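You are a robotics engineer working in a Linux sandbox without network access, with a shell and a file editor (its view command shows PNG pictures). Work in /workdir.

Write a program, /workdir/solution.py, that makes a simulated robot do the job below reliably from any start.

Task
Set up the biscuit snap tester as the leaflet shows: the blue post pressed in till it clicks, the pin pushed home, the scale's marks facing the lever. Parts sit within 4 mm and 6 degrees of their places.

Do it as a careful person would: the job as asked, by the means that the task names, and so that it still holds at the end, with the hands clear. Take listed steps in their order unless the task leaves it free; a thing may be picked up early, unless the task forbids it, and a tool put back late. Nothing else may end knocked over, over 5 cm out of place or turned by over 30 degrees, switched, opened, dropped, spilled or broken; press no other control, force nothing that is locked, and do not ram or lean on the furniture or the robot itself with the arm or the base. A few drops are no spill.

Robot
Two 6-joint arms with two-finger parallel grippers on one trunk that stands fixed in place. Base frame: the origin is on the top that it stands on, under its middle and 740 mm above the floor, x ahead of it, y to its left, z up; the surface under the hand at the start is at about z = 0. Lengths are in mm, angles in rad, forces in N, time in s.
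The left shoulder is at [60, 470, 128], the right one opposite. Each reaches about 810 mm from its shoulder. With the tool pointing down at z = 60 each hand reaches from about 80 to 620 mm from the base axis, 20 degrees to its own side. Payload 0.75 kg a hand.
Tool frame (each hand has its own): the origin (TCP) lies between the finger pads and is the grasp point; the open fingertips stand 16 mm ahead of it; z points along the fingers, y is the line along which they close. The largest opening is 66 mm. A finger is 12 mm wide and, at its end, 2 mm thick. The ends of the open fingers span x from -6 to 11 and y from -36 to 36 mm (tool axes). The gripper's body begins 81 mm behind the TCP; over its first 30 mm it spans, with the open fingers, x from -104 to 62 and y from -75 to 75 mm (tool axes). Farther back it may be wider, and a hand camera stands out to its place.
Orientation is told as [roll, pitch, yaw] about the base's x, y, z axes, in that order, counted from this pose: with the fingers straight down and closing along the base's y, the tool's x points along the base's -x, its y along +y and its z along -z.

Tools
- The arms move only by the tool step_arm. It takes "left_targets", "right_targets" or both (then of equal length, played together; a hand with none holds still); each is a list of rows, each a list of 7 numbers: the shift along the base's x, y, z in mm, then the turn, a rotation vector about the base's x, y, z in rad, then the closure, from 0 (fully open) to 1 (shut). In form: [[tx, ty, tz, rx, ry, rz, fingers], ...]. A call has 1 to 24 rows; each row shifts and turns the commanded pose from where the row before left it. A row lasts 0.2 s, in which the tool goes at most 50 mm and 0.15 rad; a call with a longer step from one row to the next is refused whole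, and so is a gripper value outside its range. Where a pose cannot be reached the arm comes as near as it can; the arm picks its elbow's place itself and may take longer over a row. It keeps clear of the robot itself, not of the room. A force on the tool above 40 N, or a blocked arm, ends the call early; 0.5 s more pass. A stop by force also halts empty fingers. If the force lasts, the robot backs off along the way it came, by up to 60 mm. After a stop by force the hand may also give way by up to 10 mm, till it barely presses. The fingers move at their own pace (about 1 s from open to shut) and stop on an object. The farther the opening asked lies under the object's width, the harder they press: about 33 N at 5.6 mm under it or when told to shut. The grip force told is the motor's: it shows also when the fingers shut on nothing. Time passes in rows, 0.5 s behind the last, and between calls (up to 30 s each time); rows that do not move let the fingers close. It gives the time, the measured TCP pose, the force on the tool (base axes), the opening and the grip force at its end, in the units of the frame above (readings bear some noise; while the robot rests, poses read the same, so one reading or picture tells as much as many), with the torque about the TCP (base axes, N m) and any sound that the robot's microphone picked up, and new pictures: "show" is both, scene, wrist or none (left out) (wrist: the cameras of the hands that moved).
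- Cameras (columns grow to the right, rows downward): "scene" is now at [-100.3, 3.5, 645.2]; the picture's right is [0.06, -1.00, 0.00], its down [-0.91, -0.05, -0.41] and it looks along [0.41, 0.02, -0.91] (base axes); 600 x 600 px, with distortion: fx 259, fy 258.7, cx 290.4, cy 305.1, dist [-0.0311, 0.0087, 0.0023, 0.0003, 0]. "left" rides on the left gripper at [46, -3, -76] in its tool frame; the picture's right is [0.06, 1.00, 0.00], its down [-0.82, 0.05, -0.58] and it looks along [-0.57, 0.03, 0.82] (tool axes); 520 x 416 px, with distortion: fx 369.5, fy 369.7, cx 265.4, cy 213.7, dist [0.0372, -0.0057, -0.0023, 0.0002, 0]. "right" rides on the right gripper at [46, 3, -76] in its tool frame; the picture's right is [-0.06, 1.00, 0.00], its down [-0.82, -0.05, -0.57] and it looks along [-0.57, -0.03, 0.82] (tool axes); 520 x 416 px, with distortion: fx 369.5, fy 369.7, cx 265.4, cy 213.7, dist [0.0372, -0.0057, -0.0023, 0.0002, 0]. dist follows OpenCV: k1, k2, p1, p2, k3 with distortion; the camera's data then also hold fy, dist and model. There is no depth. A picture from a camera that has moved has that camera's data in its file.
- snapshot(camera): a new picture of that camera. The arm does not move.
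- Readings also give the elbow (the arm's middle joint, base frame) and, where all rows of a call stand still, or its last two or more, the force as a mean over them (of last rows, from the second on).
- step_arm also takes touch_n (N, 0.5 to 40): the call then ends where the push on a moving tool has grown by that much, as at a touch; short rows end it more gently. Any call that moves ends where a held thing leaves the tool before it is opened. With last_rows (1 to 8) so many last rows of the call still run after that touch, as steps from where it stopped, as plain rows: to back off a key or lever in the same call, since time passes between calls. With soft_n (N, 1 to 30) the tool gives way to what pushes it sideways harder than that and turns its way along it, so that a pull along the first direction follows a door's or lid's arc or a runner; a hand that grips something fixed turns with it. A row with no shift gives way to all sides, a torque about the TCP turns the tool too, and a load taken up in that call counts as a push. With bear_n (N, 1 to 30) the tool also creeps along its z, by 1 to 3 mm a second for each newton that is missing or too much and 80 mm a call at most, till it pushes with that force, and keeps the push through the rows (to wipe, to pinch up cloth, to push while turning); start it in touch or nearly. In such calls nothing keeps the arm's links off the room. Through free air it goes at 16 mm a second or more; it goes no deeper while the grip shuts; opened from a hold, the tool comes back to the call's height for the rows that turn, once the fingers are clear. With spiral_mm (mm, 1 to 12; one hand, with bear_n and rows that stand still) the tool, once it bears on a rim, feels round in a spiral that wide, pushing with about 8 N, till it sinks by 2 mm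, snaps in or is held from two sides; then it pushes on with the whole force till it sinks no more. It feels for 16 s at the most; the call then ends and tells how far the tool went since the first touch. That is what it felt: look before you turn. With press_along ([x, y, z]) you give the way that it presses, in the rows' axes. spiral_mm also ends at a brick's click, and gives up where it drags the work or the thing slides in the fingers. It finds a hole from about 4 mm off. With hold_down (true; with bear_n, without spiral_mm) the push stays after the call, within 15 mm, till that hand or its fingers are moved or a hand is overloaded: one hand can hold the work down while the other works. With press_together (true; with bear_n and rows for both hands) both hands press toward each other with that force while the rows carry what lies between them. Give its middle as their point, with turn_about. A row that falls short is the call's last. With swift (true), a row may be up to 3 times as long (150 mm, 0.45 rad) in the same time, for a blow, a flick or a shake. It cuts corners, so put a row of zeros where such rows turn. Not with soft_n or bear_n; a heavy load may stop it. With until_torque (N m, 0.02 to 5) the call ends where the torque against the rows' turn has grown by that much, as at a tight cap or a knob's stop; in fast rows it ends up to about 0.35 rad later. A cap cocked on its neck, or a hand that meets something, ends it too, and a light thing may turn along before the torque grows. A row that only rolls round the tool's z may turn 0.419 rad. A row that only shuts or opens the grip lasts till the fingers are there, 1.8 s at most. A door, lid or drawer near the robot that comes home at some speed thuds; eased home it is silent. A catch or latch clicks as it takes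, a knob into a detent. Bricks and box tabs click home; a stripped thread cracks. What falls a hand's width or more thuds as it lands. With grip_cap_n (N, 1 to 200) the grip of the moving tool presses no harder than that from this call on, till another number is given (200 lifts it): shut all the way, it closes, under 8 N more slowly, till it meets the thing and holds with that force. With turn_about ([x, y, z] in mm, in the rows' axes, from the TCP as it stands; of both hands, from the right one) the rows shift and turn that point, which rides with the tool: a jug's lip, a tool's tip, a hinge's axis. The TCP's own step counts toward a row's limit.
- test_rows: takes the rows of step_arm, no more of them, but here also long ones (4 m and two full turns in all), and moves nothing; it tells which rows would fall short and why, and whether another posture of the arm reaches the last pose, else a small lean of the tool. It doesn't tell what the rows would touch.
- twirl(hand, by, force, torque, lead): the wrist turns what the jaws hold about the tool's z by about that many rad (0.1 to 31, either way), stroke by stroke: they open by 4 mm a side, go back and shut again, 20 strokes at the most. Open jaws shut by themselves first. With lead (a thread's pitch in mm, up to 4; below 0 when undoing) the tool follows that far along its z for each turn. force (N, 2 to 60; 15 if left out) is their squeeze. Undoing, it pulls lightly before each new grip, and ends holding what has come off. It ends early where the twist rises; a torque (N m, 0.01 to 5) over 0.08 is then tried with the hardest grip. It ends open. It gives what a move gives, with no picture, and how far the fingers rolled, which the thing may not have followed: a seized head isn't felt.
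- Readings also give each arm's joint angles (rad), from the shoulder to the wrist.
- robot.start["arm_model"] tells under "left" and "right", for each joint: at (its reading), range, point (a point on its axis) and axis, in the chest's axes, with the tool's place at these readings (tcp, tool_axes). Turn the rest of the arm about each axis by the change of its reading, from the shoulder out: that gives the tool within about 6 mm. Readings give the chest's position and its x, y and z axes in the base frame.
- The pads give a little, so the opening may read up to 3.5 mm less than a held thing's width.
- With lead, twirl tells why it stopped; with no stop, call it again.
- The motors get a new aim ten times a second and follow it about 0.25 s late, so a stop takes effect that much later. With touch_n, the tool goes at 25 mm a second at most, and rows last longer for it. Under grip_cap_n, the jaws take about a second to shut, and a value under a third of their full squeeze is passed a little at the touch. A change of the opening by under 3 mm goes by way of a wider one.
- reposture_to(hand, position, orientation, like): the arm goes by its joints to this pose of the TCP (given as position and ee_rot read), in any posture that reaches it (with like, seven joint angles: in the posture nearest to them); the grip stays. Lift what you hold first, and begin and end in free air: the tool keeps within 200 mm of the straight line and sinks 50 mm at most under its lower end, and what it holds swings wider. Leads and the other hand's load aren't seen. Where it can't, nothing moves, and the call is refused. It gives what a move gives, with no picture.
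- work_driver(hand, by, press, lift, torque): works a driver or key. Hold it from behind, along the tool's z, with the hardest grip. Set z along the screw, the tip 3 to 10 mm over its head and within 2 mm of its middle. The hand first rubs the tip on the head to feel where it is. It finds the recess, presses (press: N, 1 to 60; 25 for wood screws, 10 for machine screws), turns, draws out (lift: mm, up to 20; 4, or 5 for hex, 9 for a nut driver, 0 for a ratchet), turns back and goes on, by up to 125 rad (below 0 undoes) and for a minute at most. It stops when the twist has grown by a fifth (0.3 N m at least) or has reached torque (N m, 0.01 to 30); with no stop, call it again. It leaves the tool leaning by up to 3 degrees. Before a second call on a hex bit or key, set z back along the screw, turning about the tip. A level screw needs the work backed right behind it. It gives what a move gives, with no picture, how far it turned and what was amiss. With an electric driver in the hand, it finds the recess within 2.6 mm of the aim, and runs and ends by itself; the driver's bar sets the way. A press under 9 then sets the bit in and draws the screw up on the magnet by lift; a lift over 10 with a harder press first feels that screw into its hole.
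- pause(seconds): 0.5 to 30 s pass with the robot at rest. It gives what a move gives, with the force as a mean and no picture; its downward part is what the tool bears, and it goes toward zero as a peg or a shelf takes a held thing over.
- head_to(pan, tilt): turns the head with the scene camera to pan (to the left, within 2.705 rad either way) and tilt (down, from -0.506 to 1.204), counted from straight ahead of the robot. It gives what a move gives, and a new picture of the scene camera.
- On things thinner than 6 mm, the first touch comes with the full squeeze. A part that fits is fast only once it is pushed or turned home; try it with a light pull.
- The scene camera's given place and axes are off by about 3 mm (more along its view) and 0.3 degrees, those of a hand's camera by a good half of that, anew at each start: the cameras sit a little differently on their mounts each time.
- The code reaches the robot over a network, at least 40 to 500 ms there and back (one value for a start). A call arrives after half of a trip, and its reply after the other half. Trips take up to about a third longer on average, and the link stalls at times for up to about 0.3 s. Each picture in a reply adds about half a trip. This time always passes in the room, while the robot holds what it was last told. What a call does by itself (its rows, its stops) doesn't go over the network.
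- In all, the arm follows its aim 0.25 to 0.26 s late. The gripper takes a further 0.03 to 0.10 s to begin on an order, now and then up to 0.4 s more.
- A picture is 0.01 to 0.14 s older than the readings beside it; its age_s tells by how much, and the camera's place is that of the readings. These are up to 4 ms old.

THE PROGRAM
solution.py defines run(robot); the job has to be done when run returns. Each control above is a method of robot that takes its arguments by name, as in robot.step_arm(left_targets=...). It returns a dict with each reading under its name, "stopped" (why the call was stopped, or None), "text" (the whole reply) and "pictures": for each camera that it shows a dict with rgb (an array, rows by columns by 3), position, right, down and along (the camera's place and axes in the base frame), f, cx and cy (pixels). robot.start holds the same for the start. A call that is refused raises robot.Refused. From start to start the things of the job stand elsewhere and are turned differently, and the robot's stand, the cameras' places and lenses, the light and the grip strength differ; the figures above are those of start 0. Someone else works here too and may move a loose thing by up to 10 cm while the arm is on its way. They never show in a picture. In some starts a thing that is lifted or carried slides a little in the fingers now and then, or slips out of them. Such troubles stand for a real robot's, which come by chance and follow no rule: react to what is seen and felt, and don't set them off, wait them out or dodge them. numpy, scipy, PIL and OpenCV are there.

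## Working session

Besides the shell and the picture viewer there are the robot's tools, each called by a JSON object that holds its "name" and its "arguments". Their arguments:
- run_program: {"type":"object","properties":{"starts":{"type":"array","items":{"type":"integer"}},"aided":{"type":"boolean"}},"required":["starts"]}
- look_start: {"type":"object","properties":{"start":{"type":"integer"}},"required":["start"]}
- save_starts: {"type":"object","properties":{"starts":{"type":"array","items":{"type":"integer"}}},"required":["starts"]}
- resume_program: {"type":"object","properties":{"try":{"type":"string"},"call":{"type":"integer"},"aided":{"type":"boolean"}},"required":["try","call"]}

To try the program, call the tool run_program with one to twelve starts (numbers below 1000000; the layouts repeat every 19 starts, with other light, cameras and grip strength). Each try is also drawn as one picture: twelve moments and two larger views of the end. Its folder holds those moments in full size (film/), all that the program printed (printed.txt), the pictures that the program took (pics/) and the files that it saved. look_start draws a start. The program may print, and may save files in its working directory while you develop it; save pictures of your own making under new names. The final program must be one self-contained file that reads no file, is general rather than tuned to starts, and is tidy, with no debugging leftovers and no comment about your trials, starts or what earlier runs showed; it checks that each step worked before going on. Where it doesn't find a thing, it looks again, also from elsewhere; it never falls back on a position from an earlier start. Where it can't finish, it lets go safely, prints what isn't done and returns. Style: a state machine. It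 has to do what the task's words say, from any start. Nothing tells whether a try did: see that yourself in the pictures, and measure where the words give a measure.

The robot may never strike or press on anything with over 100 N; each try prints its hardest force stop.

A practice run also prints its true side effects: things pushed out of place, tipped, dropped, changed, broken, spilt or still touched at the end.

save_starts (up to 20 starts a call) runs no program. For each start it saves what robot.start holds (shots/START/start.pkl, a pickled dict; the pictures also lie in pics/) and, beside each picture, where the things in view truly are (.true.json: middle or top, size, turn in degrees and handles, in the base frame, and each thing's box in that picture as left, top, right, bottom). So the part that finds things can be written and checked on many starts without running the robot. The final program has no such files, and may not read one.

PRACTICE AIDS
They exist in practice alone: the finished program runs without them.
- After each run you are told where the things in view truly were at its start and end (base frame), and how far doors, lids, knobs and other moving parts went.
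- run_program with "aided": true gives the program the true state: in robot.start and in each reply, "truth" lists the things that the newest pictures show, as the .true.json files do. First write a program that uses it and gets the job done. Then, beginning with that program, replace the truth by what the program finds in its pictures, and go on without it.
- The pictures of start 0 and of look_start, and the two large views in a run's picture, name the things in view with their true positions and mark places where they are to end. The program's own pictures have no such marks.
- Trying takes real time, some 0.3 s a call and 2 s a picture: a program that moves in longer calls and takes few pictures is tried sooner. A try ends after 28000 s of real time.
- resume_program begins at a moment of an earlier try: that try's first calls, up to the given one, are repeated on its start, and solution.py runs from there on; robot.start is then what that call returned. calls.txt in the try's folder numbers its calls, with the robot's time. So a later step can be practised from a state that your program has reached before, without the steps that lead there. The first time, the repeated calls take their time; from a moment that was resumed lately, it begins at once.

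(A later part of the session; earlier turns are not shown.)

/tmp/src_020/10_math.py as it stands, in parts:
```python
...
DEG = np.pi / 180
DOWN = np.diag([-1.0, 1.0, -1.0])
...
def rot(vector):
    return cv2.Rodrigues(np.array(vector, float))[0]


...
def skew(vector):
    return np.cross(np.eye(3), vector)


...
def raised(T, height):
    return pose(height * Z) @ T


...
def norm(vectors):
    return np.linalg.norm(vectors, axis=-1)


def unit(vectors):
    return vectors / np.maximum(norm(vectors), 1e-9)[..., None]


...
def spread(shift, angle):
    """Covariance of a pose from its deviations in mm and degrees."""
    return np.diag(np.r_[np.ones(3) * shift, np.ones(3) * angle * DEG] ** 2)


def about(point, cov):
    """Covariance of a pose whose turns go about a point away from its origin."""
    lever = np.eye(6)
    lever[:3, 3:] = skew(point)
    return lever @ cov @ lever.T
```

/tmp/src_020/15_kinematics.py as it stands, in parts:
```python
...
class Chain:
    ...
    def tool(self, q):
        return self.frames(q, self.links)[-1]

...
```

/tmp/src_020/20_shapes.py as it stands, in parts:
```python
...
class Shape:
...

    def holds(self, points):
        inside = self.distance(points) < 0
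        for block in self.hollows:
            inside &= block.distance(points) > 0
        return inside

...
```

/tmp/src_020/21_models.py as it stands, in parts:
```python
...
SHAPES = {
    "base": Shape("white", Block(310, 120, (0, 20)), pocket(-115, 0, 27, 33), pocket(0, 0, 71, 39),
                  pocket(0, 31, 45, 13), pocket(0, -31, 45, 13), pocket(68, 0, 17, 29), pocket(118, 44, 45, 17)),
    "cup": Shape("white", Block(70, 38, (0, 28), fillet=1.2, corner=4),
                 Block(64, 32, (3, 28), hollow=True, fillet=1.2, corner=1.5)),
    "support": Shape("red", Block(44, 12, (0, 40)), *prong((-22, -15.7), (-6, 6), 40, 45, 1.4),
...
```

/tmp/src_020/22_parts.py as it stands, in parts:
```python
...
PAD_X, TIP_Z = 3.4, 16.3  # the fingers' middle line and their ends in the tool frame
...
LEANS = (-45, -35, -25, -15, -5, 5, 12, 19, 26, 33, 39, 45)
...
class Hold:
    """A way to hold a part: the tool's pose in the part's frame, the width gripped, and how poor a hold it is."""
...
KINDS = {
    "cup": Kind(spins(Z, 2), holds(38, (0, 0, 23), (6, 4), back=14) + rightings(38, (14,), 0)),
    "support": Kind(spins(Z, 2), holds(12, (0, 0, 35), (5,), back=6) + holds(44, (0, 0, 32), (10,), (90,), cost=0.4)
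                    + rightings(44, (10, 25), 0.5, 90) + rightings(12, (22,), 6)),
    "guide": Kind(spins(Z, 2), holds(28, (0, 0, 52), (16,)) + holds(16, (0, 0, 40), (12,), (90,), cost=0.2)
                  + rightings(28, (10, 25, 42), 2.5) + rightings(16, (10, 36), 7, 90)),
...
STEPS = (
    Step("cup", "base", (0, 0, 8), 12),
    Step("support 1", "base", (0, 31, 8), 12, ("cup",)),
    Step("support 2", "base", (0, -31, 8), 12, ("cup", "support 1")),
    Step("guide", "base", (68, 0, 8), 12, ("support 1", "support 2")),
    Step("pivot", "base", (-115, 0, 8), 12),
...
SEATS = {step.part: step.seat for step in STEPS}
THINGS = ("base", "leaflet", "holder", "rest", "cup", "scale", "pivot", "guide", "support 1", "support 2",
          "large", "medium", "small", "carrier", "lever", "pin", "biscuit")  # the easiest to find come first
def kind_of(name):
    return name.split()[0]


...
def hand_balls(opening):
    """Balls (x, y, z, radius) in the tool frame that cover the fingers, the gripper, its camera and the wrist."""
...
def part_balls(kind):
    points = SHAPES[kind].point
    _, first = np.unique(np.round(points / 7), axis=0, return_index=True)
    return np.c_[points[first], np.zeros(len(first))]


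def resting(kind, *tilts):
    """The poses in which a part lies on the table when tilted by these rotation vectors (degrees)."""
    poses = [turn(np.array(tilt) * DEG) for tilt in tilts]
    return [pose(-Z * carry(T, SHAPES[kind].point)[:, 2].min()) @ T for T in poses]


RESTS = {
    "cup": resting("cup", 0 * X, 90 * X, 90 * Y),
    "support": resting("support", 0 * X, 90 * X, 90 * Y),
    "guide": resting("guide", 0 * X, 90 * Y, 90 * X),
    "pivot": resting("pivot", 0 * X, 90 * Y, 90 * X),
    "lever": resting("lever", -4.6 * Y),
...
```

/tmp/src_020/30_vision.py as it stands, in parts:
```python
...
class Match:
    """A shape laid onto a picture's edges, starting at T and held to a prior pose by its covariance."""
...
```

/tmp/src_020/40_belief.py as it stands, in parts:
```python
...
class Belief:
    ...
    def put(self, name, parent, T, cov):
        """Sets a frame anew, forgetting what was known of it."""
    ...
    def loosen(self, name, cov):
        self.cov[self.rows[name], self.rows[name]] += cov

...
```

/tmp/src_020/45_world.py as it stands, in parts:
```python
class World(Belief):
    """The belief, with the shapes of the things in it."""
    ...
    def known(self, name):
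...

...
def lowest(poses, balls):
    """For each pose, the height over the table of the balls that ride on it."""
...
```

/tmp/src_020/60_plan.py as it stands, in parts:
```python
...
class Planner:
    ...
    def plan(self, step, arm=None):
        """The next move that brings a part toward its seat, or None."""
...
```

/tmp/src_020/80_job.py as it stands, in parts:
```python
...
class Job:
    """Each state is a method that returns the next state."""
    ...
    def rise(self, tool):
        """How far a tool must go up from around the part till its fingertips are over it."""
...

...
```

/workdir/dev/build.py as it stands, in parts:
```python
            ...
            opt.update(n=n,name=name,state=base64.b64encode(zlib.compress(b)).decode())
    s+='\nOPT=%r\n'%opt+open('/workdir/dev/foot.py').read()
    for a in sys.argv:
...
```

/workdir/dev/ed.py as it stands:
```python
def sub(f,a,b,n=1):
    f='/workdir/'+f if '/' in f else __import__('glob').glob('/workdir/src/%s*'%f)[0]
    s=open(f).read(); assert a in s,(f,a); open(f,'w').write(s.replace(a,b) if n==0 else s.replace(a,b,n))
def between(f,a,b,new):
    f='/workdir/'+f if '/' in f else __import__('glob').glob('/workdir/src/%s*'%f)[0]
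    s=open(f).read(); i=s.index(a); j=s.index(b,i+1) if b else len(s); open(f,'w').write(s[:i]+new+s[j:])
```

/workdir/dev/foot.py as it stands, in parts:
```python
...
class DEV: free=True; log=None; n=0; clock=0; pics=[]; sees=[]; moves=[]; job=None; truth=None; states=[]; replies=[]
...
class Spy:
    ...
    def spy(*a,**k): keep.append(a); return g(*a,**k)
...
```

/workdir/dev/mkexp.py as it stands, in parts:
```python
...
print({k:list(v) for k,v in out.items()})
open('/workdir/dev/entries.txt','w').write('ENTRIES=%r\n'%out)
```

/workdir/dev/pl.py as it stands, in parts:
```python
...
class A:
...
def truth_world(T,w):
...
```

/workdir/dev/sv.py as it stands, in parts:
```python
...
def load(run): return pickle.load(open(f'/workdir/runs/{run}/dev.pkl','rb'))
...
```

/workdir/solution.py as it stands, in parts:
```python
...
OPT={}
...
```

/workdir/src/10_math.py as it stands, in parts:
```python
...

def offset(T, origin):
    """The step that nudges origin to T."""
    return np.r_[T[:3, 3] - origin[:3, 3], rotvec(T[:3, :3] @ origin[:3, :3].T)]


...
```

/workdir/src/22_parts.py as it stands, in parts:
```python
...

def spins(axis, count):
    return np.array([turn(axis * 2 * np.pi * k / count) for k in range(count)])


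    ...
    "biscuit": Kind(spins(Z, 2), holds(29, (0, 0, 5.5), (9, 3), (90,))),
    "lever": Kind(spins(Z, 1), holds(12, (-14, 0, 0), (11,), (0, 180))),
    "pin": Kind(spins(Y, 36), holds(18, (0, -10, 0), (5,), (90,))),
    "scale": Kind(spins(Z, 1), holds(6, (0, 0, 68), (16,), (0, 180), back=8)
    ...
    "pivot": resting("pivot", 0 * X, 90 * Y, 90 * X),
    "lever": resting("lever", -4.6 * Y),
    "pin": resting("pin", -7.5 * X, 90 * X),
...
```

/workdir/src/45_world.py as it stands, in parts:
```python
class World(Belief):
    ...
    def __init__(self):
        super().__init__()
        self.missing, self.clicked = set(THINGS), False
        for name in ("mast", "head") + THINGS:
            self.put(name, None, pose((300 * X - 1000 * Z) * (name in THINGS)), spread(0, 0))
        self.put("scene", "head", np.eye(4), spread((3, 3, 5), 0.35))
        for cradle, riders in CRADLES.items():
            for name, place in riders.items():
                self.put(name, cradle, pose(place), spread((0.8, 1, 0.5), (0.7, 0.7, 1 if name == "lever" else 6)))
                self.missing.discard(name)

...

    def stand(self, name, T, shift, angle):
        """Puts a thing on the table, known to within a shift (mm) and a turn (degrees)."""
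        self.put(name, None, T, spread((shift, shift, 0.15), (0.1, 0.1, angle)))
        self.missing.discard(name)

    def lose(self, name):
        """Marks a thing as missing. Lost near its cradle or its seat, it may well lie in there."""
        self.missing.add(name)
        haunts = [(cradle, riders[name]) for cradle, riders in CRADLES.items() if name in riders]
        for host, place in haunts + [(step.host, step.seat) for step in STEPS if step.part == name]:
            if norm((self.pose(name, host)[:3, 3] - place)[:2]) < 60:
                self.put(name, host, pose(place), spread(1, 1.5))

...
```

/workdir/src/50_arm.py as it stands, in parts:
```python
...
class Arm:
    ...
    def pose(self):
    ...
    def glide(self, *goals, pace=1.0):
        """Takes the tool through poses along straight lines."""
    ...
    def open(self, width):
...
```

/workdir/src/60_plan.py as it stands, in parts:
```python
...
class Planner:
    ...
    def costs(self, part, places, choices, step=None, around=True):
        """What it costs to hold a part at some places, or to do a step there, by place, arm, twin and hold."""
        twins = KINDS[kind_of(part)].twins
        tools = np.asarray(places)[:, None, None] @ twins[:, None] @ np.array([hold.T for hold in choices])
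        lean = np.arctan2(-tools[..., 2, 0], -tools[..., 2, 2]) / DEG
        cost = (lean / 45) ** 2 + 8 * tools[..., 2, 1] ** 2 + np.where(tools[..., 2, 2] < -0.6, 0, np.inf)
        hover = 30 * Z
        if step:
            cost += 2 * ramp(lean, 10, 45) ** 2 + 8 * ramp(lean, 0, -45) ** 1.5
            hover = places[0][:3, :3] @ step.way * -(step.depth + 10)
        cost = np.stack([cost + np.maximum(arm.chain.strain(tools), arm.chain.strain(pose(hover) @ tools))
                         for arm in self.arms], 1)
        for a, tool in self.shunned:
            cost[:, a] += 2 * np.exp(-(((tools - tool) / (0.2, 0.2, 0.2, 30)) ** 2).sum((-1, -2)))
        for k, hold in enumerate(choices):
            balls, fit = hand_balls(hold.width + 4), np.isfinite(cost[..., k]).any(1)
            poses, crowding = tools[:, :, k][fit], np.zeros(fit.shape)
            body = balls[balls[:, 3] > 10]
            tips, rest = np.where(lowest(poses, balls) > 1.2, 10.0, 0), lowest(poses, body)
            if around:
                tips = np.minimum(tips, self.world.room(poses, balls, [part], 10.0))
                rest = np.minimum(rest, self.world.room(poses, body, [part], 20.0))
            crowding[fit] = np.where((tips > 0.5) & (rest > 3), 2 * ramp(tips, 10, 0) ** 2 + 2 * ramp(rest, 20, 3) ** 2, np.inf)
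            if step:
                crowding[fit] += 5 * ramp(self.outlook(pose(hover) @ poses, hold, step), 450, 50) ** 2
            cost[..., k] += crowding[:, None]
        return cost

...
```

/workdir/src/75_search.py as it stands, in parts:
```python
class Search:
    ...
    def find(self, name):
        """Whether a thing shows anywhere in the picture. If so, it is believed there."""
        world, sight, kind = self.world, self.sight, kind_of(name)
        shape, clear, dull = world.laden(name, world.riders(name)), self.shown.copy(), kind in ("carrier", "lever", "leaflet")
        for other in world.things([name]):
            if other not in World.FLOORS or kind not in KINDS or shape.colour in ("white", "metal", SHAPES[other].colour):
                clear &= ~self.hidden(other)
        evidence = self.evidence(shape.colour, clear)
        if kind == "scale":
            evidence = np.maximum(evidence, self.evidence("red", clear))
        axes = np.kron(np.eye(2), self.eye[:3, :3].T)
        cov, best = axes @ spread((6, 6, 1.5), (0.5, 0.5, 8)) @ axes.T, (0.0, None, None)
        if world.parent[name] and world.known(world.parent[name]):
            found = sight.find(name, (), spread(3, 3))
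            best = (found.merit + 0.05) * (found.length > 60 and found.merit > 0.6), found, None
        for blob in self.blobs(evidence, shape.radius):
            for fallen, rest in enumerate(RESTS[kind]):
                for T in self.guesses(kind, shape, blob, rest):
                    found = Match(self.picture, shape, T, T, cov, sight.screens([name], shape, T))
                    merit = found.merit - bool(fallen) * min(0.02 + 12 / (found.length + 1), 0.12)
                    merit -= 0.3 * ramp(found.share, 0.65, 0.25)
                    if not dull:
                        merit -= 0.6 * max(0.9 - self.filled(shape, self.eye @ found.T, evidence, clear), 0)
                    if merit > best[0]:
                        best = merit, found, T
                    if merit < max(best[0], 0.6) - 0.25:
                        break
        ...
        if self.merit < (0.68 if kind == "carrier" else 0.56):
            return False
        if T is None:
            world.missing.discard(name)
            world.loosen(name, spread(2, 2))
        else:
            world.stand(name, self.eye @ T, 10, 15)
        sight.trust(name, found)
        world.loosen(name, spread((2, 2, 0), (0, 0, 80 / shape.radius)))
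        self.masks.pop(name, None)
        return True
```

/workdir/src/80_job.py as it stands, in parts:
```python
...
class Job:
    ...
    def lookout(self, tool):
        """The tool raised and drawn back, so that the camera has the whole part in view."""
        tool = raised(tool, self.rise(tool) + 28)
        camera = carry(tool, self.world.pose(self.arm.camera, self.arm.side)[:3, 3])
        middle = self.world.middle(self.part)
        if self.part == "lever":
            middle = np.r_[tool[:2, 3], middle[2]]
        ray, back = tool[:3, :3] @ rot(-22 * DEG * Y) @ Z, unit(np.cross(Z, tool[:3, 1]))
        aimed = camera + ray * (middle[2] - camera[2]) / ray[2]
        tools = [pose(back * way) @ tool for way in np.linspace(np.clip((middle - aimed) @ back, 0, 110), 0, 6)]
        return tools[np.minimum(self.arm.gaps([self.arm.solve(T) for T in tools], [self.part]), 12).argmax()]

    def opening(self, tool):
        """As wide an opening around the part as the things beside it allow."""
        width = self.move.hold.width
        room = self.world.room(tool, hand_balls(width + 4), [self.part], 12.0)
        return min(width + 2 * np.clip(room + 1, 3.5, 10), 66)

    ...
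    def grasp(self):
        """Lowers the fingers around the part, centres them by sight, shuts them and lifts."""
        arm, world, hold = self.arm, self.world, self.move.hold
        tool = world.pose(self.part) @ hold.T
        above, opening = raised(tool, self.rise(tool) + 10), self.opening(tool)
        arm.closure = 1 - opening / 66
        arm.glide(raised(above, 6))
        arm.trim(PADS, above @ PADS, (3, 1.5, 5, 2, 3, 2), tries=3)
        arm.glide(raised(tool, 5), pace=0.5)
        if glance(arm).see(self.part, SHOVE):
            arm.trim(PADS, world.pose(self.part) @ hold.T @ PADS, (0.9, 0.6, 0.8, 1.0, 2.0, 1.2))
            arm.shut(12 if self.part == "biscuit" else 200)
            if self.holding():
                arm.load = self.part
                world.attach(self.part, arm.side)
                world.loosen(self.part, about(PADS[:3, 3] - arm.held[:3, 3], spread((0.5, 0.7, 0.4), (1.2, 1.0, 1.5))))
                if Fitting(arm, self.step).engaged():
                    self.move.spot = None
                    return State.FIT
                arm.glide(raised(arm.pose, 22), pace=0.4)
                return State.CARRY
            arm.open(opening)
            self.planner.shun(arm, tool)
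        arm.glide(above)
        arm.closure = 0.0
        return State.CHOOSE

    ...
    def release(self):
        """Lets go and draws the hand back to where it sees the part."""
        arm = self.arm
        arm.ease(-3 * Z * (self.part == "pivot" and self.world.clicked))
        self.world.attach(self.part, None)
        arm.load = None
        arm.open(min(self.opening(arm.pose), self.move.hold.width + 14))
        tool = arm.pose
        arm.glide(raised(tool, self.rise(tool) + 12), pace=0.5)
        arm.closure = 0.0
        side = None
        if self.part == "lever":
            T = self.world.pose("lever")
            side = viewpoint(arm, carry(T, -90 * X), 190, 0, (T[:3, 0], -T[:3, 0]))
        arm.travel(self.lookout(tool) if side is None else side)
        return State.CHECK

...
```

View /workdir/pics/m.png

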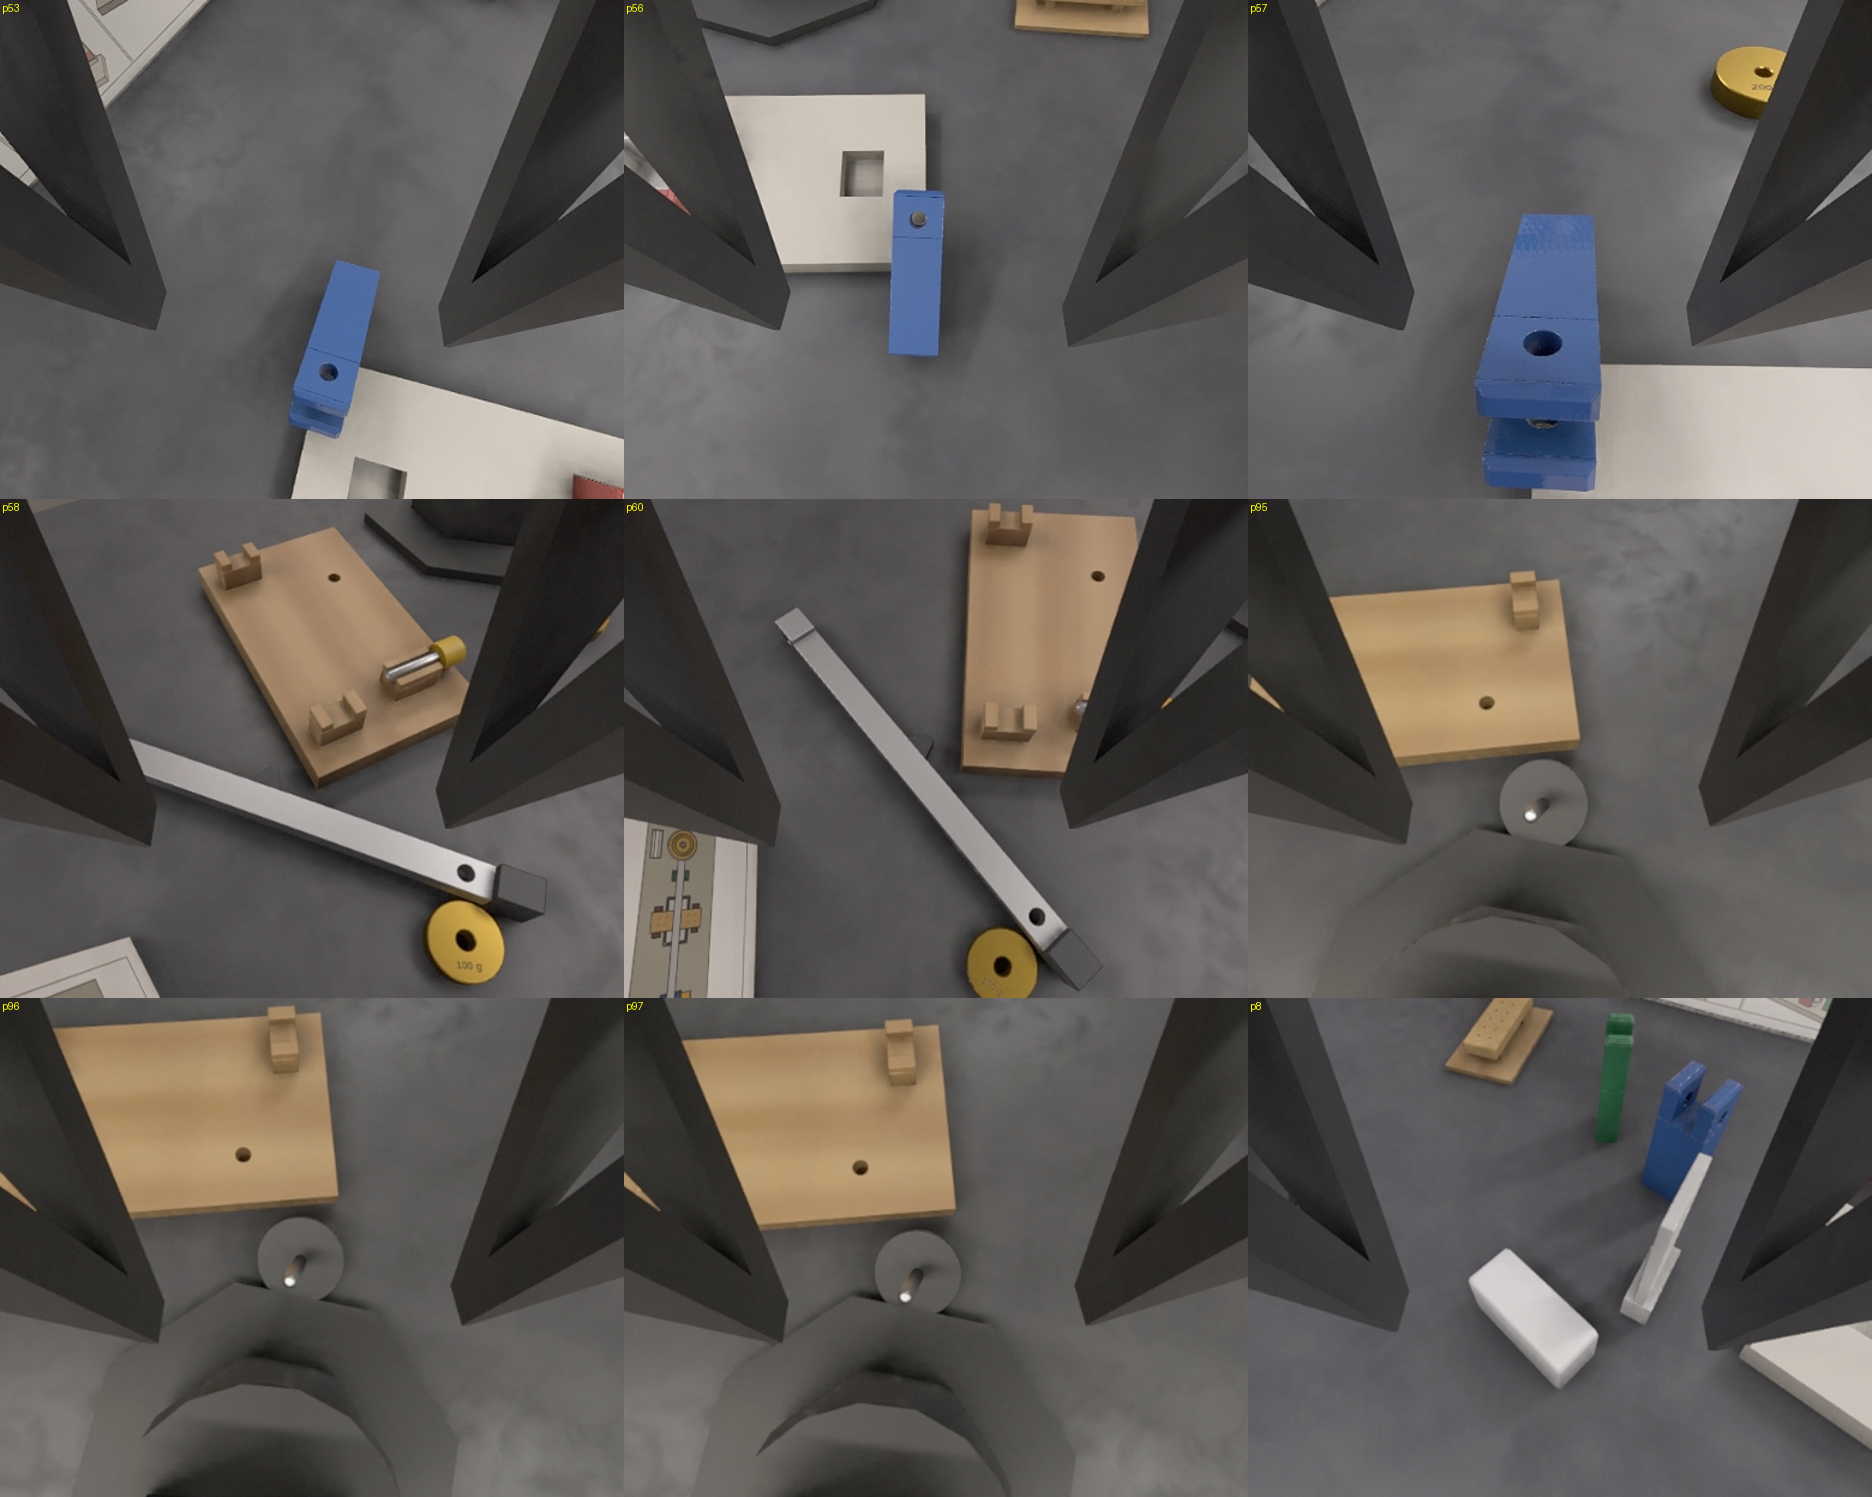

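```bash
cd /workdir && cat > /tmp/e1.py <<'E'
import sys; sys.path.insert(0,'/workdir/dev')
from ed import *
between('22','def holds(','def spins','''def holds(width, point, depths, yaws=(0,), back=0.0, cost=0.0, leans=LEANS, rolls=(0,)):
    """Holds whose fingers pass through a point, at every lean; a lean above zero lowers the camera."""
    return [Hold(pose(point, rot(X * roll * DEG) @ rot(Z * yaw * DEG) @ DOWN) @ pose(back * X, rot(-Y * lean * DEG))
                 @ pose((-PAD_X, 0, depth - TIP_Z)), width, cost + 0.08 * (max(depths) - depth))
            for roll, yaw, lean, depth in product(rolls, yaws, leans, depths)]


def rightings(width, heights, depth, yaw=0):
    """Holds for a part that has fallen over."""
    return [hold for z in heights for hold in holds(width, (0, 0, z), (depth,), (yaw,), 0, 1.5, (-90, -45, 45, 90))]


def rollings(width, point, depth, roll):
    """Holds for a long part that has rolled onto its side."""
    return holds(width, point, (depth,), (0, 180), 0, 1.5, (-15, 0, 15), (-roll, roll))


''')
sub('22','''holds(12, (-14, 0, 0), (11,), (0, 180))),''','''holds(12, (-14, 0, 0), (11,), (0, 180))
                  + rollings(18, (-14, 0, 0), 3.5, 90) + rollings(21.6, (-14, 0, 0), 2.1, 57)),''')
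sub('22','resting("lever", -4.6 * Y)','resting("lever", -4.6 * Y, Y + 90 * X, Y - 90 * X)')
sub('10','def offset(','''def withdrawn(tool, length):
    """A tool pose moved up in the plane of its pads, so that the fingers slide off what lies between them."""
    return pose(length * unit(Z - tool[2, 1] * tool[:3, 1])) @ tool


def offset(''')
sub('45','self.missing, self.clicked = set(THINGS), False','self.missing, self.strayed, self.clicked = set(THINGS), set(), False')
sub('45','''    def stand(self, name, T, shift, angle):
        """Puts a thing on the table, known to within a shift (mm) and a turn (degrees)."""
        self.put(name, None, T, spread((shift, shift, 0.15), (0.1, 0.1, angle)))
''','''    def leeway(self, name, T):
        """How far a strayed part at this pose may be tilted and raised by the things that it touches."""
        shape, axes = SHAPES[kind_of(name)], np.kron(np.eye(2), T[:3, :3])
        if name not in self.strayed or self.room(T, part_balls(kind_of(name)), [name]) > 10:
            return spread(0, 0)
        tilts = np.minimum(9 / norm(skew(shape.high - shape.middle)) / DEG, 12)
        return axes @ about(shape.middle, spread(4, tilts)) @ axes.T

    def stand(self, name, T, shift, angle):
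        """Puts a thing on the table, known to within a shift (mm) and a turn (degrees)."""
        self.put(name, None, T, spread((shift, shift, 0.15), (0.1, 0.1, angle)) + self.leeway(name, T))
''')
sub('45','''        self.missing.add(name)
        haunts''','''        self.missing.add(name)
        self.strayed |= {name} & set(SEATS)
        haunts''')
sub('60','np.where(tools[..., 2, 2] < -0.6, 0, np.inf)','np.where(tools[..., 2, 2] < (-0.6 if step else -0.53), 0, np.inf)')
sub('75','''            if other not in World.FLOORS or kind not in KINDS or shape.colour in ("white", "metal", SHAPES[other].colour):
''','''            alike = shape.colour in ("white", SHAPES[kind_of(other)].colour) or (kind, other) == ("lever", "base")
            if other not in World.FLOORS or kind not in KINDS or alike:
''')
sub('75','''        axes = np.kron(np.eye(2), self.eye[:3, :3].T)
        cov, best = axes @ spread((6, 6, 1.5), (0.5, 0.5, 8)) @ axes.T, (0.0, None, None)
''','''        axes, best = np.kron(np.eye(2), self.eye[:3, :3].T), (0.0, None, None)
''')
sub('75','''                    found = Match(self.picture, shape, T, T, cov,''','''                    cov = axes @ (spread((6, 6, 1.5), (0.5, 0.5, 8)) + world.leeway(name, self.eye @ T)) @ axes.T
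                    found = Match(self.picture, shape, T, T, cov,''')
sub('75','''world.loosen(name, spread((2, 2, 0), (0, 0, 80 / shape.radius)))''','''world.loosen(name, spread((2, 2, 0), (0, 0, 80 / shape.radius)) + 0.3 * world.leeway(name, world.pose(name)) * (T is not None))''')
sub('80','tool = raised(tool, self.rise(tool) + 28)','tool = withdrawn(tool, self.rise(tool) + 28)')
sub('80','''        room = self.world.room(tool, hand_balls(width + 4), [self.part], 12.0)
''','''        balls = hand_balls(width + 4)
        room = min(self.world.room(tool, balls, [self.part], 12.0), max(lowest(tool, balls), 1) / (abs(tool[2, 1]) + 0.01))
''')
sub('80','above, opening = raised(tool, self.rise(tool) + 10)','above, opening = withdrawn(tool, self.rise(tool) + 10)')
sub('80','arm.glide(raised(tool, 5), pace=0.5)','arm.glide(withdrawn(tool, 5), pace=0.5)')
sub('80','arm.glide(raised(tool, self.rise(tool) + 12), pace=0.5)','arm.glide(withdrawn(tool, self.rise(tool) + 12), pace=0.5)')
E
python3 /tmp/e1.py; cat dev/lib.py | head -40; cat dev/pl.py; sed -n '/^class Shape/,$p' src/20_shapes.py | head -40
```

```text
import glob,os,pickle,sys,time
import numpy as np
from PIL import Image, ImageDraw
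for _f in sorted(glob.glob('/workdir/src/*.py')): exec(compile(open(_f).read(),_f,'exec'))
np.set_printoptions(precision=2,suppress=True,linewidth=200)
TN={'tester base':'base','guide post':'guide','biscuit support':'support','crumb cup':'cup','scale plate':'scale','finger biscuit':'biscuit','lever arm':'lever','pivot pin':'pin','weight carrier':'carrier','large weight':'large','medium weight':'medium','small weight':'small','pivot post':'pivot','leaflet':'leaflet','lever holder':'holder','biscuit rest':'rest'}
def tpose(t):
    n=TN[t['name']]; R=rot(Z*t['yaw']*DEG)
    off={'lever':[0,0,-6],'pin':[0,11,0]}.get(n,[0,0,t['size'][2]/2])
    p=np.array(t['centre'])-R@off
    if n not in('lever','pin') and t['tilt']==0: p[2]=t['foot_top_z'][0]
    return n,pose(p,R)
def campose(p):
    R=np.array([p['right'],p['down'],p['along']]).T; u,_,v=np.linalg.svd(R)
    return pose(p['position'],u@v)
def draw(rgb,ms,sc=3,crop=None,rot180=True,gamma=.7):
    a=(255*(np.clip(rgb,0,255)/255.)**gamma).astype(np.uint8)
    im=Image.fromarray(a).resize((int(a.shape[1]*sc),int(a.shape[0]*sc)),Image.BICUBIC); d=ImageDraw.Draw(im); P=[]
    for m in ms:
        o=getattr(m,'outline',m)
        if not hasattr(o,'local'): continue
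        px=o.picture.project(carry(m.T,o.local)); P.append(px)
        for k,(u,v) in enumerate((px+.5)*sc-.5):
            ok=m.hits[k]>.4 if hasattr(m,'hits') else True
            d.rectangle([u-.5,v-.5,u+.5,v+.5],fill=(0,255,255) if ok else (255,0,255))
    if crop and P:
        P=np.concatenate(P); c=(P.min(0)+P.max(0))/2*sc; im=im.crop((int(c[0]-crop[0]/2),int(c[1]-crop[1]/2),int(c[0]-crop[0]/2)+crop[0],int(c[1]-crop[1]/2)+crop[1]))
    return im.rotate(180) if rot180 else im
def sheet(ims,cols,out='/workdir/pics/m.png',labels=None):
    w=max(i.width for i in ims);h=max(i.height for i in ims)
    M=Image.new('RGB',(w*min(cols,len(ims)),h*((len(ims)+cols-1)//cols)))
    for j,im in enumerate(ims):
        M.paste(im,((j%cols)*w,(j//cols)*h))
        if labels: ImageDraw.Draw(M).text(((j%cols)*w+2,(j//cols)*h+2),str(labels[j]),fill=(255,255,0))
    M.save(out)
from lib import *
import json
class A:
    def reaches(s,t): return s.chain.body_room(t)>0
    def __init__(s,side): s.side=side; s.camera=side+' camera'; s.chain=Chain((60,470 if side=='left' else -470,128))
def truth_world(T,w):
    k=0
    for t in T:
        n,W=tpose(t)
        if n=='support': k+=1; n='support %d'%k
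        if t['tilt']>80:
            W=turn(Z*(-97 if n=='pivot' else t['yaw'])*DEG)@RESTS[n][1]; W[:2,3]+=np.array(t['centre'][:2])-carry(W,SHAPES[n].middle)[:2]
        w.stand(n,W,1,1)
if __name__=='__main__':
  for s in (map(int,sys.argv[1:]) if len(sys.argv)>1 else range(19)):
    w=World(); truth_world(json.load(open(f'shots/{s}/pics/000_scene.true.json'))['things'],w)
    arms=[A('left'),A('right')]
    for a in arms: w.put('stand '+a.side,None,pose(a.chain.shoulder*[1,1,0]),spread(0,0))
    w.put('left',None,np.eye(4),spread(0,0)); w.put('left camera','left',pose((46,0,-76),np.array([[0,1,0],[-.82,0,-.572],[-.572,0,.82]]).T),spread(0,0))
    P=Planner(w,arms); out=[]; t0=time.time()
    for st in STEPS:
        txt=st.part[:3]+':'
        for i in range(4):
            m=P.plan(st)
            if m is None: txt+='NONE'; break
            T=w.pose(st.part)@m.hold.T; lean=np.arctan2(-T[2,0],-T[2,2])/DEG
            qp=m.arm.chain.joints(T)[2]; txt+='%s%.0f(%.1f)'%(m.arm.side[0].upper(),lean,m.cost)+('p%.2f'%qp if qp<.8 else '')
            if m.spot is None:
                c=P.costs(st.part,[w.seat(st)],[m.hold],st)[0,arms.index(m.arm),:,0]; tw=KINDS[kind_of(st.part)].twins[c.argmin()]
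                vis=P.outlook((pose(w.seat(st)[:3,:3]@st.way*-(st.depth+10))@w.seat(st)@tw@m.hold.T)[None],m.hold,st)[0]; qq=m.arm.chain.joints(w.seat(st)@tw@m.hold.T); txt+='v%d e%.2f'%(vis/100,qq[2]); break
            w.stand(st.part,m.spot,1,1); txt+='>[%d,%d]'%tuple(m.spot[:2,3])
        w.put(st.part,st.host,pose(st.seat),spread(1,1))
        if m is None or i or m.cost>2.5 or vis<400 or qq[2]<1.0 or qp<.8: out.append(txt)
    print(s,'%.0fs'%(time.time()-t0),' '.join(out))
class Shape:
    """A thing made of blocks, with the edges that a camera can see of it."""

    PITCH = 1.5

    def __init__(self, colour, *blocks):
        self.colour = colour
        self.solids = [b for b in blocks if not b.hollow]
        self.hollows = [b for b in blocks if b.hollow]
        self.low = np.min([b.low for b in self.solids], 0)
        self.high = np.max([b.high for b in self.solids], 0)
        self.middle, self.radius = (self.low + self.high) / 2, norm(self.high - self.low) / 2
        rims = [rim + (b.colour or colour,) for b in blocks for rim in b.rims(self.PITCH)]
        point, u, w, fillet, colours = (np.array(column) for column in zip(*rims))
        signs = np.array([(1, 1), (1, -1), (-1, 1), (-1, -1)])
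        filled = np.stack([self.holds(point + 0.2 * (a * u + b * w)) for a, b in signs], 1)
        keep = filled.sum(1) == 1
        sign = -signs[filled.argmax(1)]
        self.point, self.fillet, self.colours = point[keep], fillet[keep], colours[keep]
        self.u, self.w = (u * sign[:, :1])[keep], (w * sign[:, 1:])[keep]
        self.flanks = [b for b in self.solids if b.axis is not None]

    def distance(self, points):
        return np.min([b.distance(points) for b in self.solids], 0)

    def holds(self, points):
        inside = self.distance(points) < 0
        for block in self.hollows:
            inside &= block.distance(points) > 0
        return inside

    def hides(self, eye, points, grow):
        rays, hidden = points - eye, np.zeros(len(points), bool)
        gaps = [b.span(eye, rays, 0.3 - min(grow, 0)) for b in self.hollows]
        for block in self.solids:
            enter, leave = block.span(eye, rays, min(grow, 0) if gaps else grow)
            depth = leave - enter
            for a, b in gaps:
                depth = depth - np.maximum(np.minimum(b, leave) - np.maximum(a, enter), 0)
            hidden |= depth > 1e-4
```

```bash
cd /workdir && export OMP_NUM_THREADS=1 OPENBLAS_NUM_THREADS=1 && cat > dev/pl2.py <<'E'
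"""pl2.py [layouts]: plans for a lever on its side on the holder"""
from pl import *
for s in (map(int,sys.argv[1:]) if len(sys.argv)>1 else range(19)):
  for side in (1,2):
    w=World(); truth_world(json.load(open(f'/workdir/shots/{s}/pics/000_scene.true.json'))['things'],w)
    arms=[A('left'),A('right')]
    for a in arms: w.put('stand '+a.side,None,pose(a.chain.shoulder*[1,1,0]),spread(0,0))
    w.put('left',None,np.eye(4),spread(0,0)); w.put('left camera','left',pose((46,0,-76),np.array([[0,1,0],[-.82,0,-.572],[-.572,0,.82]]).T),spread(0,0))
    if not w.known('holder'): w.stand('holder',w.pose('lever')@pose((-3.5,-35,-43)),1,1)
    P=Planner(w,arms); t0=time.time()
    for st in STEPS[:6]: w.put(st.part,st.host,pose(st.seat),spread(1,1))
    st=STEPS[6]; w.stand('lever',w.pose('holder')@pose((10,5,12.4))@RESTS['lever'][side],1,1); txt=''
    for i in range(4):
        m=P.plan(st)
        if m is None: txt+='NONE'; break
        T=w.pose(st.part)@m.hold.T; txt+=' %s w%.0f roll %.0f (%.1f)'%(m.arm.side[0].upper(),m.hold.width,np.arcsin(T[2,1])/DEG,m.cost)
        if m.spot is None: break
        w.stand(st.part,m.spot,1,1); txt+='>[%d,%d] up%.0f'%(*m.spot[:2,3],m.spot[2,2])
    print(s,side,'%.0fs'%(time.time()-t0),txt,flush=True)
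E
timeout 550 python3 dev/pl2.py 11 0 3
```

```text
11 1 8s  R w18 roll -0 (19.9)>[105,-210] up-0 R w22 roll -33 (13.9)>[70,-245] up1 R w12 roll 0 (0.1)
11 2 8s  R w18 roll -0 (20.1)>[105,-210] up-0 R w22 roll -33 (14.2)>[70,-245] up1 R w12 roll -0 (0.2)
0 1 9s  R w18 roll 0 (19.9)>[70,-175] up-0 L w22 roll 33 (14.2)>[350,350] up1 L w12 roll 0 (0.1)
0 2 10s  R w18 roll -0 (19.8)>[70,-175] up-0 L w22 roll -33 (14.0)>[280,350] up1 L w12 roll 0 (0.1)
3 1 8s  R w18 roll 0 (19.7)>[70,-210] up-0 R w22 roll 33 (13.9)>[70,-210] up1 R w12 roll 0 (0.1)
3 2 8s  R w18 roll -0 (19.8)>[70,-210] up-0 R w22 roll 33 (13.9)>[70,-210] up1 R w12 roll 0 (0.1)
```

```bash
cd /workdir && sed -n 205,211p runs/021_start68/calls.txt | cut -c1-120; tail -1 runs/021_start68/calls.txt | cut -c1-80; python3 dev/build.py resume=021_start68:208
```

```text
205 479.6 s step_arm
206 481.3 s step_arm
207 483.1 s step_arm
208 486.2 s step_arm
209 487.0 s step_arm
210 488.3 s step_arm
211 489.7 s step_arm
242 592.8 s step_arm
2278 lines
```

```bash
cd /workdir && cat dev/x5.py; sed 's/5/7/' dev/x5.py > dev/x7.py; python3 dev/build.py resume=021_start68:208 extra=dev/x7.py
```

```text
STEPS=STEPS[:5]
2279 lines
```

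{"name": "resume_program", "arguments": {"try": "021_start68", "call": 208, "aided": true}}

```text
start 68: the program ran to its end; ended at 486 s after 0 calls; force stops 0; side effects: none; picture: runs/022_start68/film.png
truly, at the start (base frame, mm): tester base middle [250.0, -30.0, 10.0], turned 180.0 degrees; guide post middle [337.0, 297.0, 43.0], turned -121.0 degrees; biscuit support middle [91.0, 97.0, 23.0], turned 3.0 degrees; biscuit support middle [525.0, 444.0, 23.0], turned 149.0 degrees; crumb cup middle [391.0, 467.0, 14.0], turned 12.0 degrees; scale plate middle [203.0, 300.0, 50.0], turned -80.0 degrees; finger biscuit middle [248.0, 424.0, 19.0], turned -91.0 degrees; lever arm middle [456.0, -324.0, 37.0], turned -92.0 degrees; pivot pin middle [393.0, -253.0, 34.0], turned -92.0 degrees; weight carrier middle [227.0, -228.0, 30.0], turned -8.0 degrees; large weight middle [51.0, -148.0, 6.0], turned 110.0 degrees; medium weight middle [325.0, -175.0, 6.0], turned 150.0 degrees; small weight middle [247.0, 116.0, 5.0], turned -126.0 degrees; pivot post middle [328.0, 196.0, 44.0], turned 11.0 degrees; biscuit rest middle [248.0, 424.0, 7.0], turned -91.0 degrees; leaflet middle [587.0, 90.0, 133.0], turned -98.0 degrees
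truly, at the end (base frame, mm): tester base middle [250.0, -30.0, 10.0], turned 180.0 degrees; guide post middle [182.0, -30.0, 51.0], turned 0.0 degrees; biscuit support middle [250.0, 1.0, 31.0], turned 0.0 degrees; biscuit support middle [250.0, -61.0, 31.0], turned 180.0 degrees; crumb cup middle [250.0, -30.0, 22.0], turned 0.0 degrees; scale plate middle [203.0, 300.0, 50.0], turned -80.0 degrees; finger biscuit middle [250.0, -31.0, 54.0], turned 0.0 degrees; lever arm middle [419.0, -336.0, 27.0], turned -100.0 degrees; pivot pin middle [389.0, -253.0, 34.0], turned -92.0 degrees; weight carrier middle [227.0, -228.0, 30.0], turned -8.0 degrees; large weight middle [51.0, -148.0, 6.0], turned 110.0 degrees; medium weight middle [325.0, -175.0, 6.0], turned 150.0 degrees; small weight middle [247.0, 116.0, 5.0], turned -126.0 degrees; pivot post middle [365.0, -31.0, 52.0], turned -180.0 degrees; lever holder middle [421.0, -319.0, 20.0], turned -92.0 degrees; biscuit rest middle [248.0, 424.0, 7.0], turned -91.0 degrees
Traceback (most recent call last):
  File "solution.py", line 2269, in run
    j=DEV.job=Job(Spy(robot))
              ~~~^^^^^^^^^^^^
  File "solution.py", line 1796, in __init__
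    self.arms = [Arm(robot, self.world, side) for side in ("left", "right")]
                 ~~~^^^^^^^^^^^^^^^^^^^^^^^^^
  File "solution.py", line 967, in __init__
    mount = inv(self.read_pose(robot.start)) @ camera_pose(robot.start["pictures"][side])
                                                           ~~~~~~~~~~~~~~~~~~~~~~~^^^^^^
KeyError: 'left'
calls 0 pics 0 sim 0 cpu 1 real 0
```

```bash
cd /workdir && python3 - <<'E'
import sys; sys.path.insert(0,'/workdir/dev')
from ed import *
sub('dev/foot.py',"        j=DEV.job=Job(Spy(robot))\n","""        spy=Spy(robot)
        if 'state' in OPT: spy.start=dict(spy.start,pictures={c:dict(right=X,down=Y,along=Z,position=Z) for c in('left','right')})
        j=DEV.job=Job(spy)
""")
E
python3 dev/build.py resume=021_start68:208 extra=dev/x7.py
```

```text
2281 lines
```

{"name": "resume_program", "arguments": {"try": "021_start68", "call": 208, "aided": true}}

```text
start 68: the program ran to its end; ended at 759 s after 96 calls; force stops 0; side effects: none; picture: runs/023_start68/film.png
truly, at the start (base frame, mm): tester base middle [250.0, -30.0, 10.0], turned 180.0 degrees; guide post middle [337.0, 297.0, 43.0], turned -121.0 degrees; biscuit support middle [91.0, 97.0, 23.0], turned 3.0 degrees; biscuit support middle [525.0, 444.0, 23.0], turned 149.0 degrees; crumb cup middle [391.0, 467.0, 14.0], turned 12.0 degrees; scale plate middle [203.0, 300.0, 50.0], turned -80.0 degrees; finger biscuit middle [248.0, 424.0, 19.0], turned -91.0 degrees; lever arm middle [456.0, -324.0, 37.0], turned -92.0 degrees; pivot pin middle [393.0, -253.0, 34.0], turned -92.0 degrees; weight carrier middle [227.0, -228.0, 30.0], turned -8.0 degrees; large weight middle [51.0, -148.0, 6.0], turned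 110.0 degrees; medium weight middle [325.0, -175.0, 6.0], turned 150.0 degrees; small weight middle [247.0, 116.0, 5.0], turned -126.0 degrees; pivot post middle [328.0, 196.0, 44.0], turned 11.0 degrees; biscuit rest middle [248.0, 424.0, 7.0], turned -91.0 degrees; leaflet middle [587.0, 90.0, 133.0], turned -98.0 degrees
truly, at the end (base frame, mm): tester base middle [250.0, -30.0, 10.0], turned 180.0 degrees; guide post middle [182.0, -30.0, 51.0], turned 0.0 degrees; biscuit support middle [250.0, 1.0, 31.0], turned 0.0 degrees; biscuit support middle [250.0, -61.0, 31.0], turned 180.0 degrees; crumb cup middle [250.0, -30.0, 22.0], turned 0.0 degrees; scale plate middle [203.0, 300.0, 50.0], turned -80.0 degrees; finger biscuit middle [250.0, -31.0, 54.0], turned 0.0 degrees; lever arm middle [262.0, -30.0, 74.0], turned -180.0 degrees; pivot pin middle [388.0, -253.0, 34.0], turned -92.0 degrees; weight carrier middle [227.0, -228.0, 30.0], turned -8.0 degrees; large weight middle [51.0, -148.0, 6.0], turned 110.0 degrees; medium weight middle [325.0, -175.0, 6.0], turned 150.0 degrees; small weight middle [247.0, 116.0, 5.0], turned -126.0 degrees; pivot post middle [365.0, -31.0, 52.0], turned -180.0 degrees; biscuit rest middle [248.0, 424.0, 7.0], turned -91.0 degrees; lever holder middle [421.0, -319.0, 20.0], turned -92.0 degrees
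The tester is set up.
calls 304 pics 18 sim 758.5 cpu 100 real 415
```

```bash
cd /workdir && dev/lp 023_start68 208 285 | cut -c1-130 | grep -v "CHOOSE\|wide"; python3 - <<'E'
import pickle
D=pickle.load(open('/workdir/runs/023_start68/dev.pkl','rb'))
for no,p in enumerate(D['pics'][:12]):
    for t in p['truth']:
        if t['name']=='lever arm': print(no,p['call'],{k:v for k,v in t.items() if k in('centre','yaw','tilt','foot_top_z')})
E
```

```text
208 RECOVER lever right
210 open 10.0 10.0
211 SEEK lever right
214 search p0 lever True .76 [410.6 -353.5 28.6] up .01
214 plan lever right w 18 lean -4 cost 19.2 [407.7 -371.4 40.3] spot [70 -245 11.7]
214 APPROACH lever right
216 #0 p1 lever .73 s1 l873 [-1.8 3.4 .1 3.6 .7 .1]
216 #2 p1 pin .00 s0 l0 [0 0 0 0 0 0]
216 #3 p1 holder .84 s0 l719 [.7 .3 .4 0 -.2 .1]
216 SEEK lever right
218 search p2 lever True .90 [414.2 -330.8 29.3] up .03
218 plan lever right w 21.6 lean 3 cost 15.1 [409.9 -312.9 42.3] spot [70 -245 20.3]
218 APPROACH lever right
221 #5 p3 lever .88 s1 l1056 [0 -3.1 -.7 2.3 .2 .5]
221 #7 p3 pin .75 s6 l343 [.2 -3.2 -.3 -.8 .3 3]
221 #8 p3 holder .83 s3 l1070 [-1.5 .5 -.6 .3 -.2 -.2]
224 #9 p4 lever .90 s1 l909 [-.2 -.1 .3 0 -.3 .4]
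224 #11 p4 pin .00 s0 l0 [0 0 0 0 0 0]
224 #12 p4 holder .78 s3 l880 [.2 .2 .9 .1 -.1 .3]
224 plan lever right w 18 lean -2 cost 19.1 [416 -321.4 40] spot [70 -245 11.7]
224 GRASP lever right
226 trim 1 c 1.0 [-.8 .3 -5.8 .1 -.1 0] -> [-.3 -.3 .6 .1 0 0]
228 #13 p5 lever .92 s8 l843 [.6 -.8 -.3 1.4 0 .4]
229 trim 1 c 1.0 [0 .2 -6.4 .9 .4 -.2] -> [.4 -.4 -.6 -.2 .5 0]
230 shut 17.4 32.6
231 CARRY lever right
234 #15 p6 lever .95 s6 l669 [.5 -.5 .4 4 0 .1]
234 SET_DOWN lever right
235 trim 1 c 1.0 [.6 18 1.9 3.4 -.2 .4] -> [0 1.1 1 .2 .1 .4]
236 push [79.7 -251.2 26.1]
237 push [79.5 -250.8 25.3]
237 RELEASE lever right
239 open 32.0 32.2
241 CHECK lever right
242 #16 p7 lever .89 s1 l841 [-.8 -1 1 0 0 0]
242 plan lever right w 21.6 lean 1 cost 13.9 [89.8 -246.3 23.8] spot [70 -245 20.3]
242 APPROACH lever right
244 #18 p8 lever .91 s1 l1127 [-.3 .2 -.7 .2 -.1 .2]
244 #19 p8 large .00 s0 l0 [0 0 0 0 0 0]
244 plan lever right w 21.6 lean 1 cost 13.9 [89.9 -246.5 23.8] spot [70 -245 20.3]
244 GRASP lever right
246 trim 1 c 1.0 [-.2 -4 -5 0 .2 0] -> [.4 .1 -.3 .2 .1 0]
248 #20 p9 lever .85 s1 l1333 [.4 .6 .2 0 -.1 .1]
250 trim 2 c 1.0 [.4 -.8 -3.3 .3 -.1 .1] -> [-.2 .2 -.1 0 -.4 .2]
251 shut 20.8 33.0
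252 CARRY lever right
255 #22 p10 lever .83 s0 l1212 [0 .3 .3 -.4 0 0]
255 SET_DOWN lever right
257 trim 2 c 1.0 [.5 -.5 20.4 -.4 -.2 .1] -> [.6 -.8 .6 -.3 -.2 .1]
258 push [60.5 -226.7 27.1]
259 push [60.1 -226.5 26.7]
259 RELEASE lever right
261 open 34.3 34.7
263 CHECK lever right
264 #24 p11 lever .90 s1 l818 [-.2 -.4 -.5 0 -.2 .3]
264 plan lever right w 12 lean 10 cost .1 [59.8 -239.8 24.9] spot None
264 APPROACH lever right
267 #26 p12 lever .96 s1 l834 [.7 .4 -.3 .1 -.2 -.1]
267 #27 p12 large .83 s0 l138 [-1.9 1.4 .1 0 0 -5.5]
267 plan lever right w 12 lean 10 cost .1 [60 -239.8 24.9] spot None
267 GRASP lever right
269 trim 1 c 1.0 [.4 -.6 -6.6 -.4 .4 0] -> [.2 .1 -.1 -.2 .4 .1]
271 #28 p13 lever .96 s3 l815 [.7 .2 -.6 0 -.6 0]
274 trim 3 c 1.0 [.9 -1 -4.5 0 .3 .1] -> [.4 0 0 0 -.6 .2]
275 shut 11.2 33.0
276 CARRY lever right
279 #29 p14 lever .88 s1 l820 [-.1 .4 -.8 -.1 .3 .1]
279 #31 p14 base++++ .87 s0 l1048 [.1 .4 .2 -.1 0 0]
279 #32 p14 pivot .00 s0 l0 [0 0 0 0 0 0]
279 #33 p14 guide .86 s0 l210 [.4 .3 .1 0 0 0]
279 #34 p14 support 1 .90 s0 l205 [-.1 0 -.1 -.1 -.1 0]
279 #35 p14 support 2 .93 s0 l202 [-.1 0 0 -.2 .1 -.1]
279 FIT lever right
280 trim 1 c 1.0 [5.7 -.9 11.4 -.3 .3 .3] -> [-.6 .3 -1.2 .2 0 .3]
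281 #37 p15 lever .88 s0 l809 [.2 0 0 -.1 .2 0]
281 #39 p15 base++++ .85 s0 l1257 [0 .2 0 0 0 0]
281 #40 p15 pivot .00 s0 l0 [0 0 0 0 0 0]
281 #41 p15 guide .85 s0 l362 [.2 .2 .1 0 0 0]
281 #42 p15 support 1 .85 s0 l216 [0 .1 -.1 0 0 0]
281 #43 p15 support 2 .85 s0 l217 [0 0 -.1 -.1 0 0]
281 #44 p15 base .88 s0 l458 [-.2 0 -.2 0 0 0]
283 trim 2 c 1.0 [-.4 .3 1.1 .2 -.4 .3] -> [.1 0 0 .5 .1 .2]
284 push [-5.4 -.5 23.2 .1 .1 0]
285 push [-5.1 .1 15.5 -.1 .2 .1]
0 214 {'centre': [419.0, -336.0, 27.0], 'yaw': -100.0, 'tilt': 90, 'foot_top_z': [9.0, 45.0]}
1 216 {'centre': [419.0, -336.0, 27.0], 'yaw': -100.0, 'tilt': 90, 'foot_top_z': [9.0, 45.0]}
2 218 {'centre': [419.0, -336.0, 27.0], 'yaw': -100.0, 'tilt': 90, 'foot_top_z': [9.0, 45.0]}
3 221 {'centre': [419.0, -336.0, 27.0], 'yaw': -100.0, 'tilt': 90, 'foot_top_z': [9.0, 45.0]}
4 224 {'centre': [419.0, -336.0, 27.0], 'yaw': -100.0, 'tilt': 90, 'foot_top_z': [9.0, 45.0]}
5 228 {'centre': [419.0, -336.0, 27.0], 'yaw': -100.0, 'tilt': 90, 'foot_top_z': [9.0, 45.0]}
6 234 {'centre': [67.0, -255.0, 35.0], 'yaw': 151.0, 'tilt': 90, 'foot_top_z': [21.0, 50.0]}
7 242 {'centre': [67.0, -256.0, 12.0], 'yaw': 151.0, 'tilt': 90, 'foot_top_z': [-3.0, 26.0]}
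8 244 {'centre': [67.0, -256.0, 12.0], 'yaw': 151.0, 'tilt': 90, 'foot_top_z': [-3.0, 26.0]}
9 248 {'centre': [67.0, -256.0, 12.0], 'yaw': 151.0, 'tilt': 90, 'foot_top_z': [-3.0, 26.0]}
10 255 {'centre': [68.0, -252.0, 39.0], 'yaw': -29.0, 'tilt': 5, 'foot_top_z': [13.0, 66.0]}
11 264 {'centre': [70.0, -252.0, 14.0], 'yaw': -29.0, 'tilt': 5, 'foot_top_z': [-12.0, 41.0]}
```

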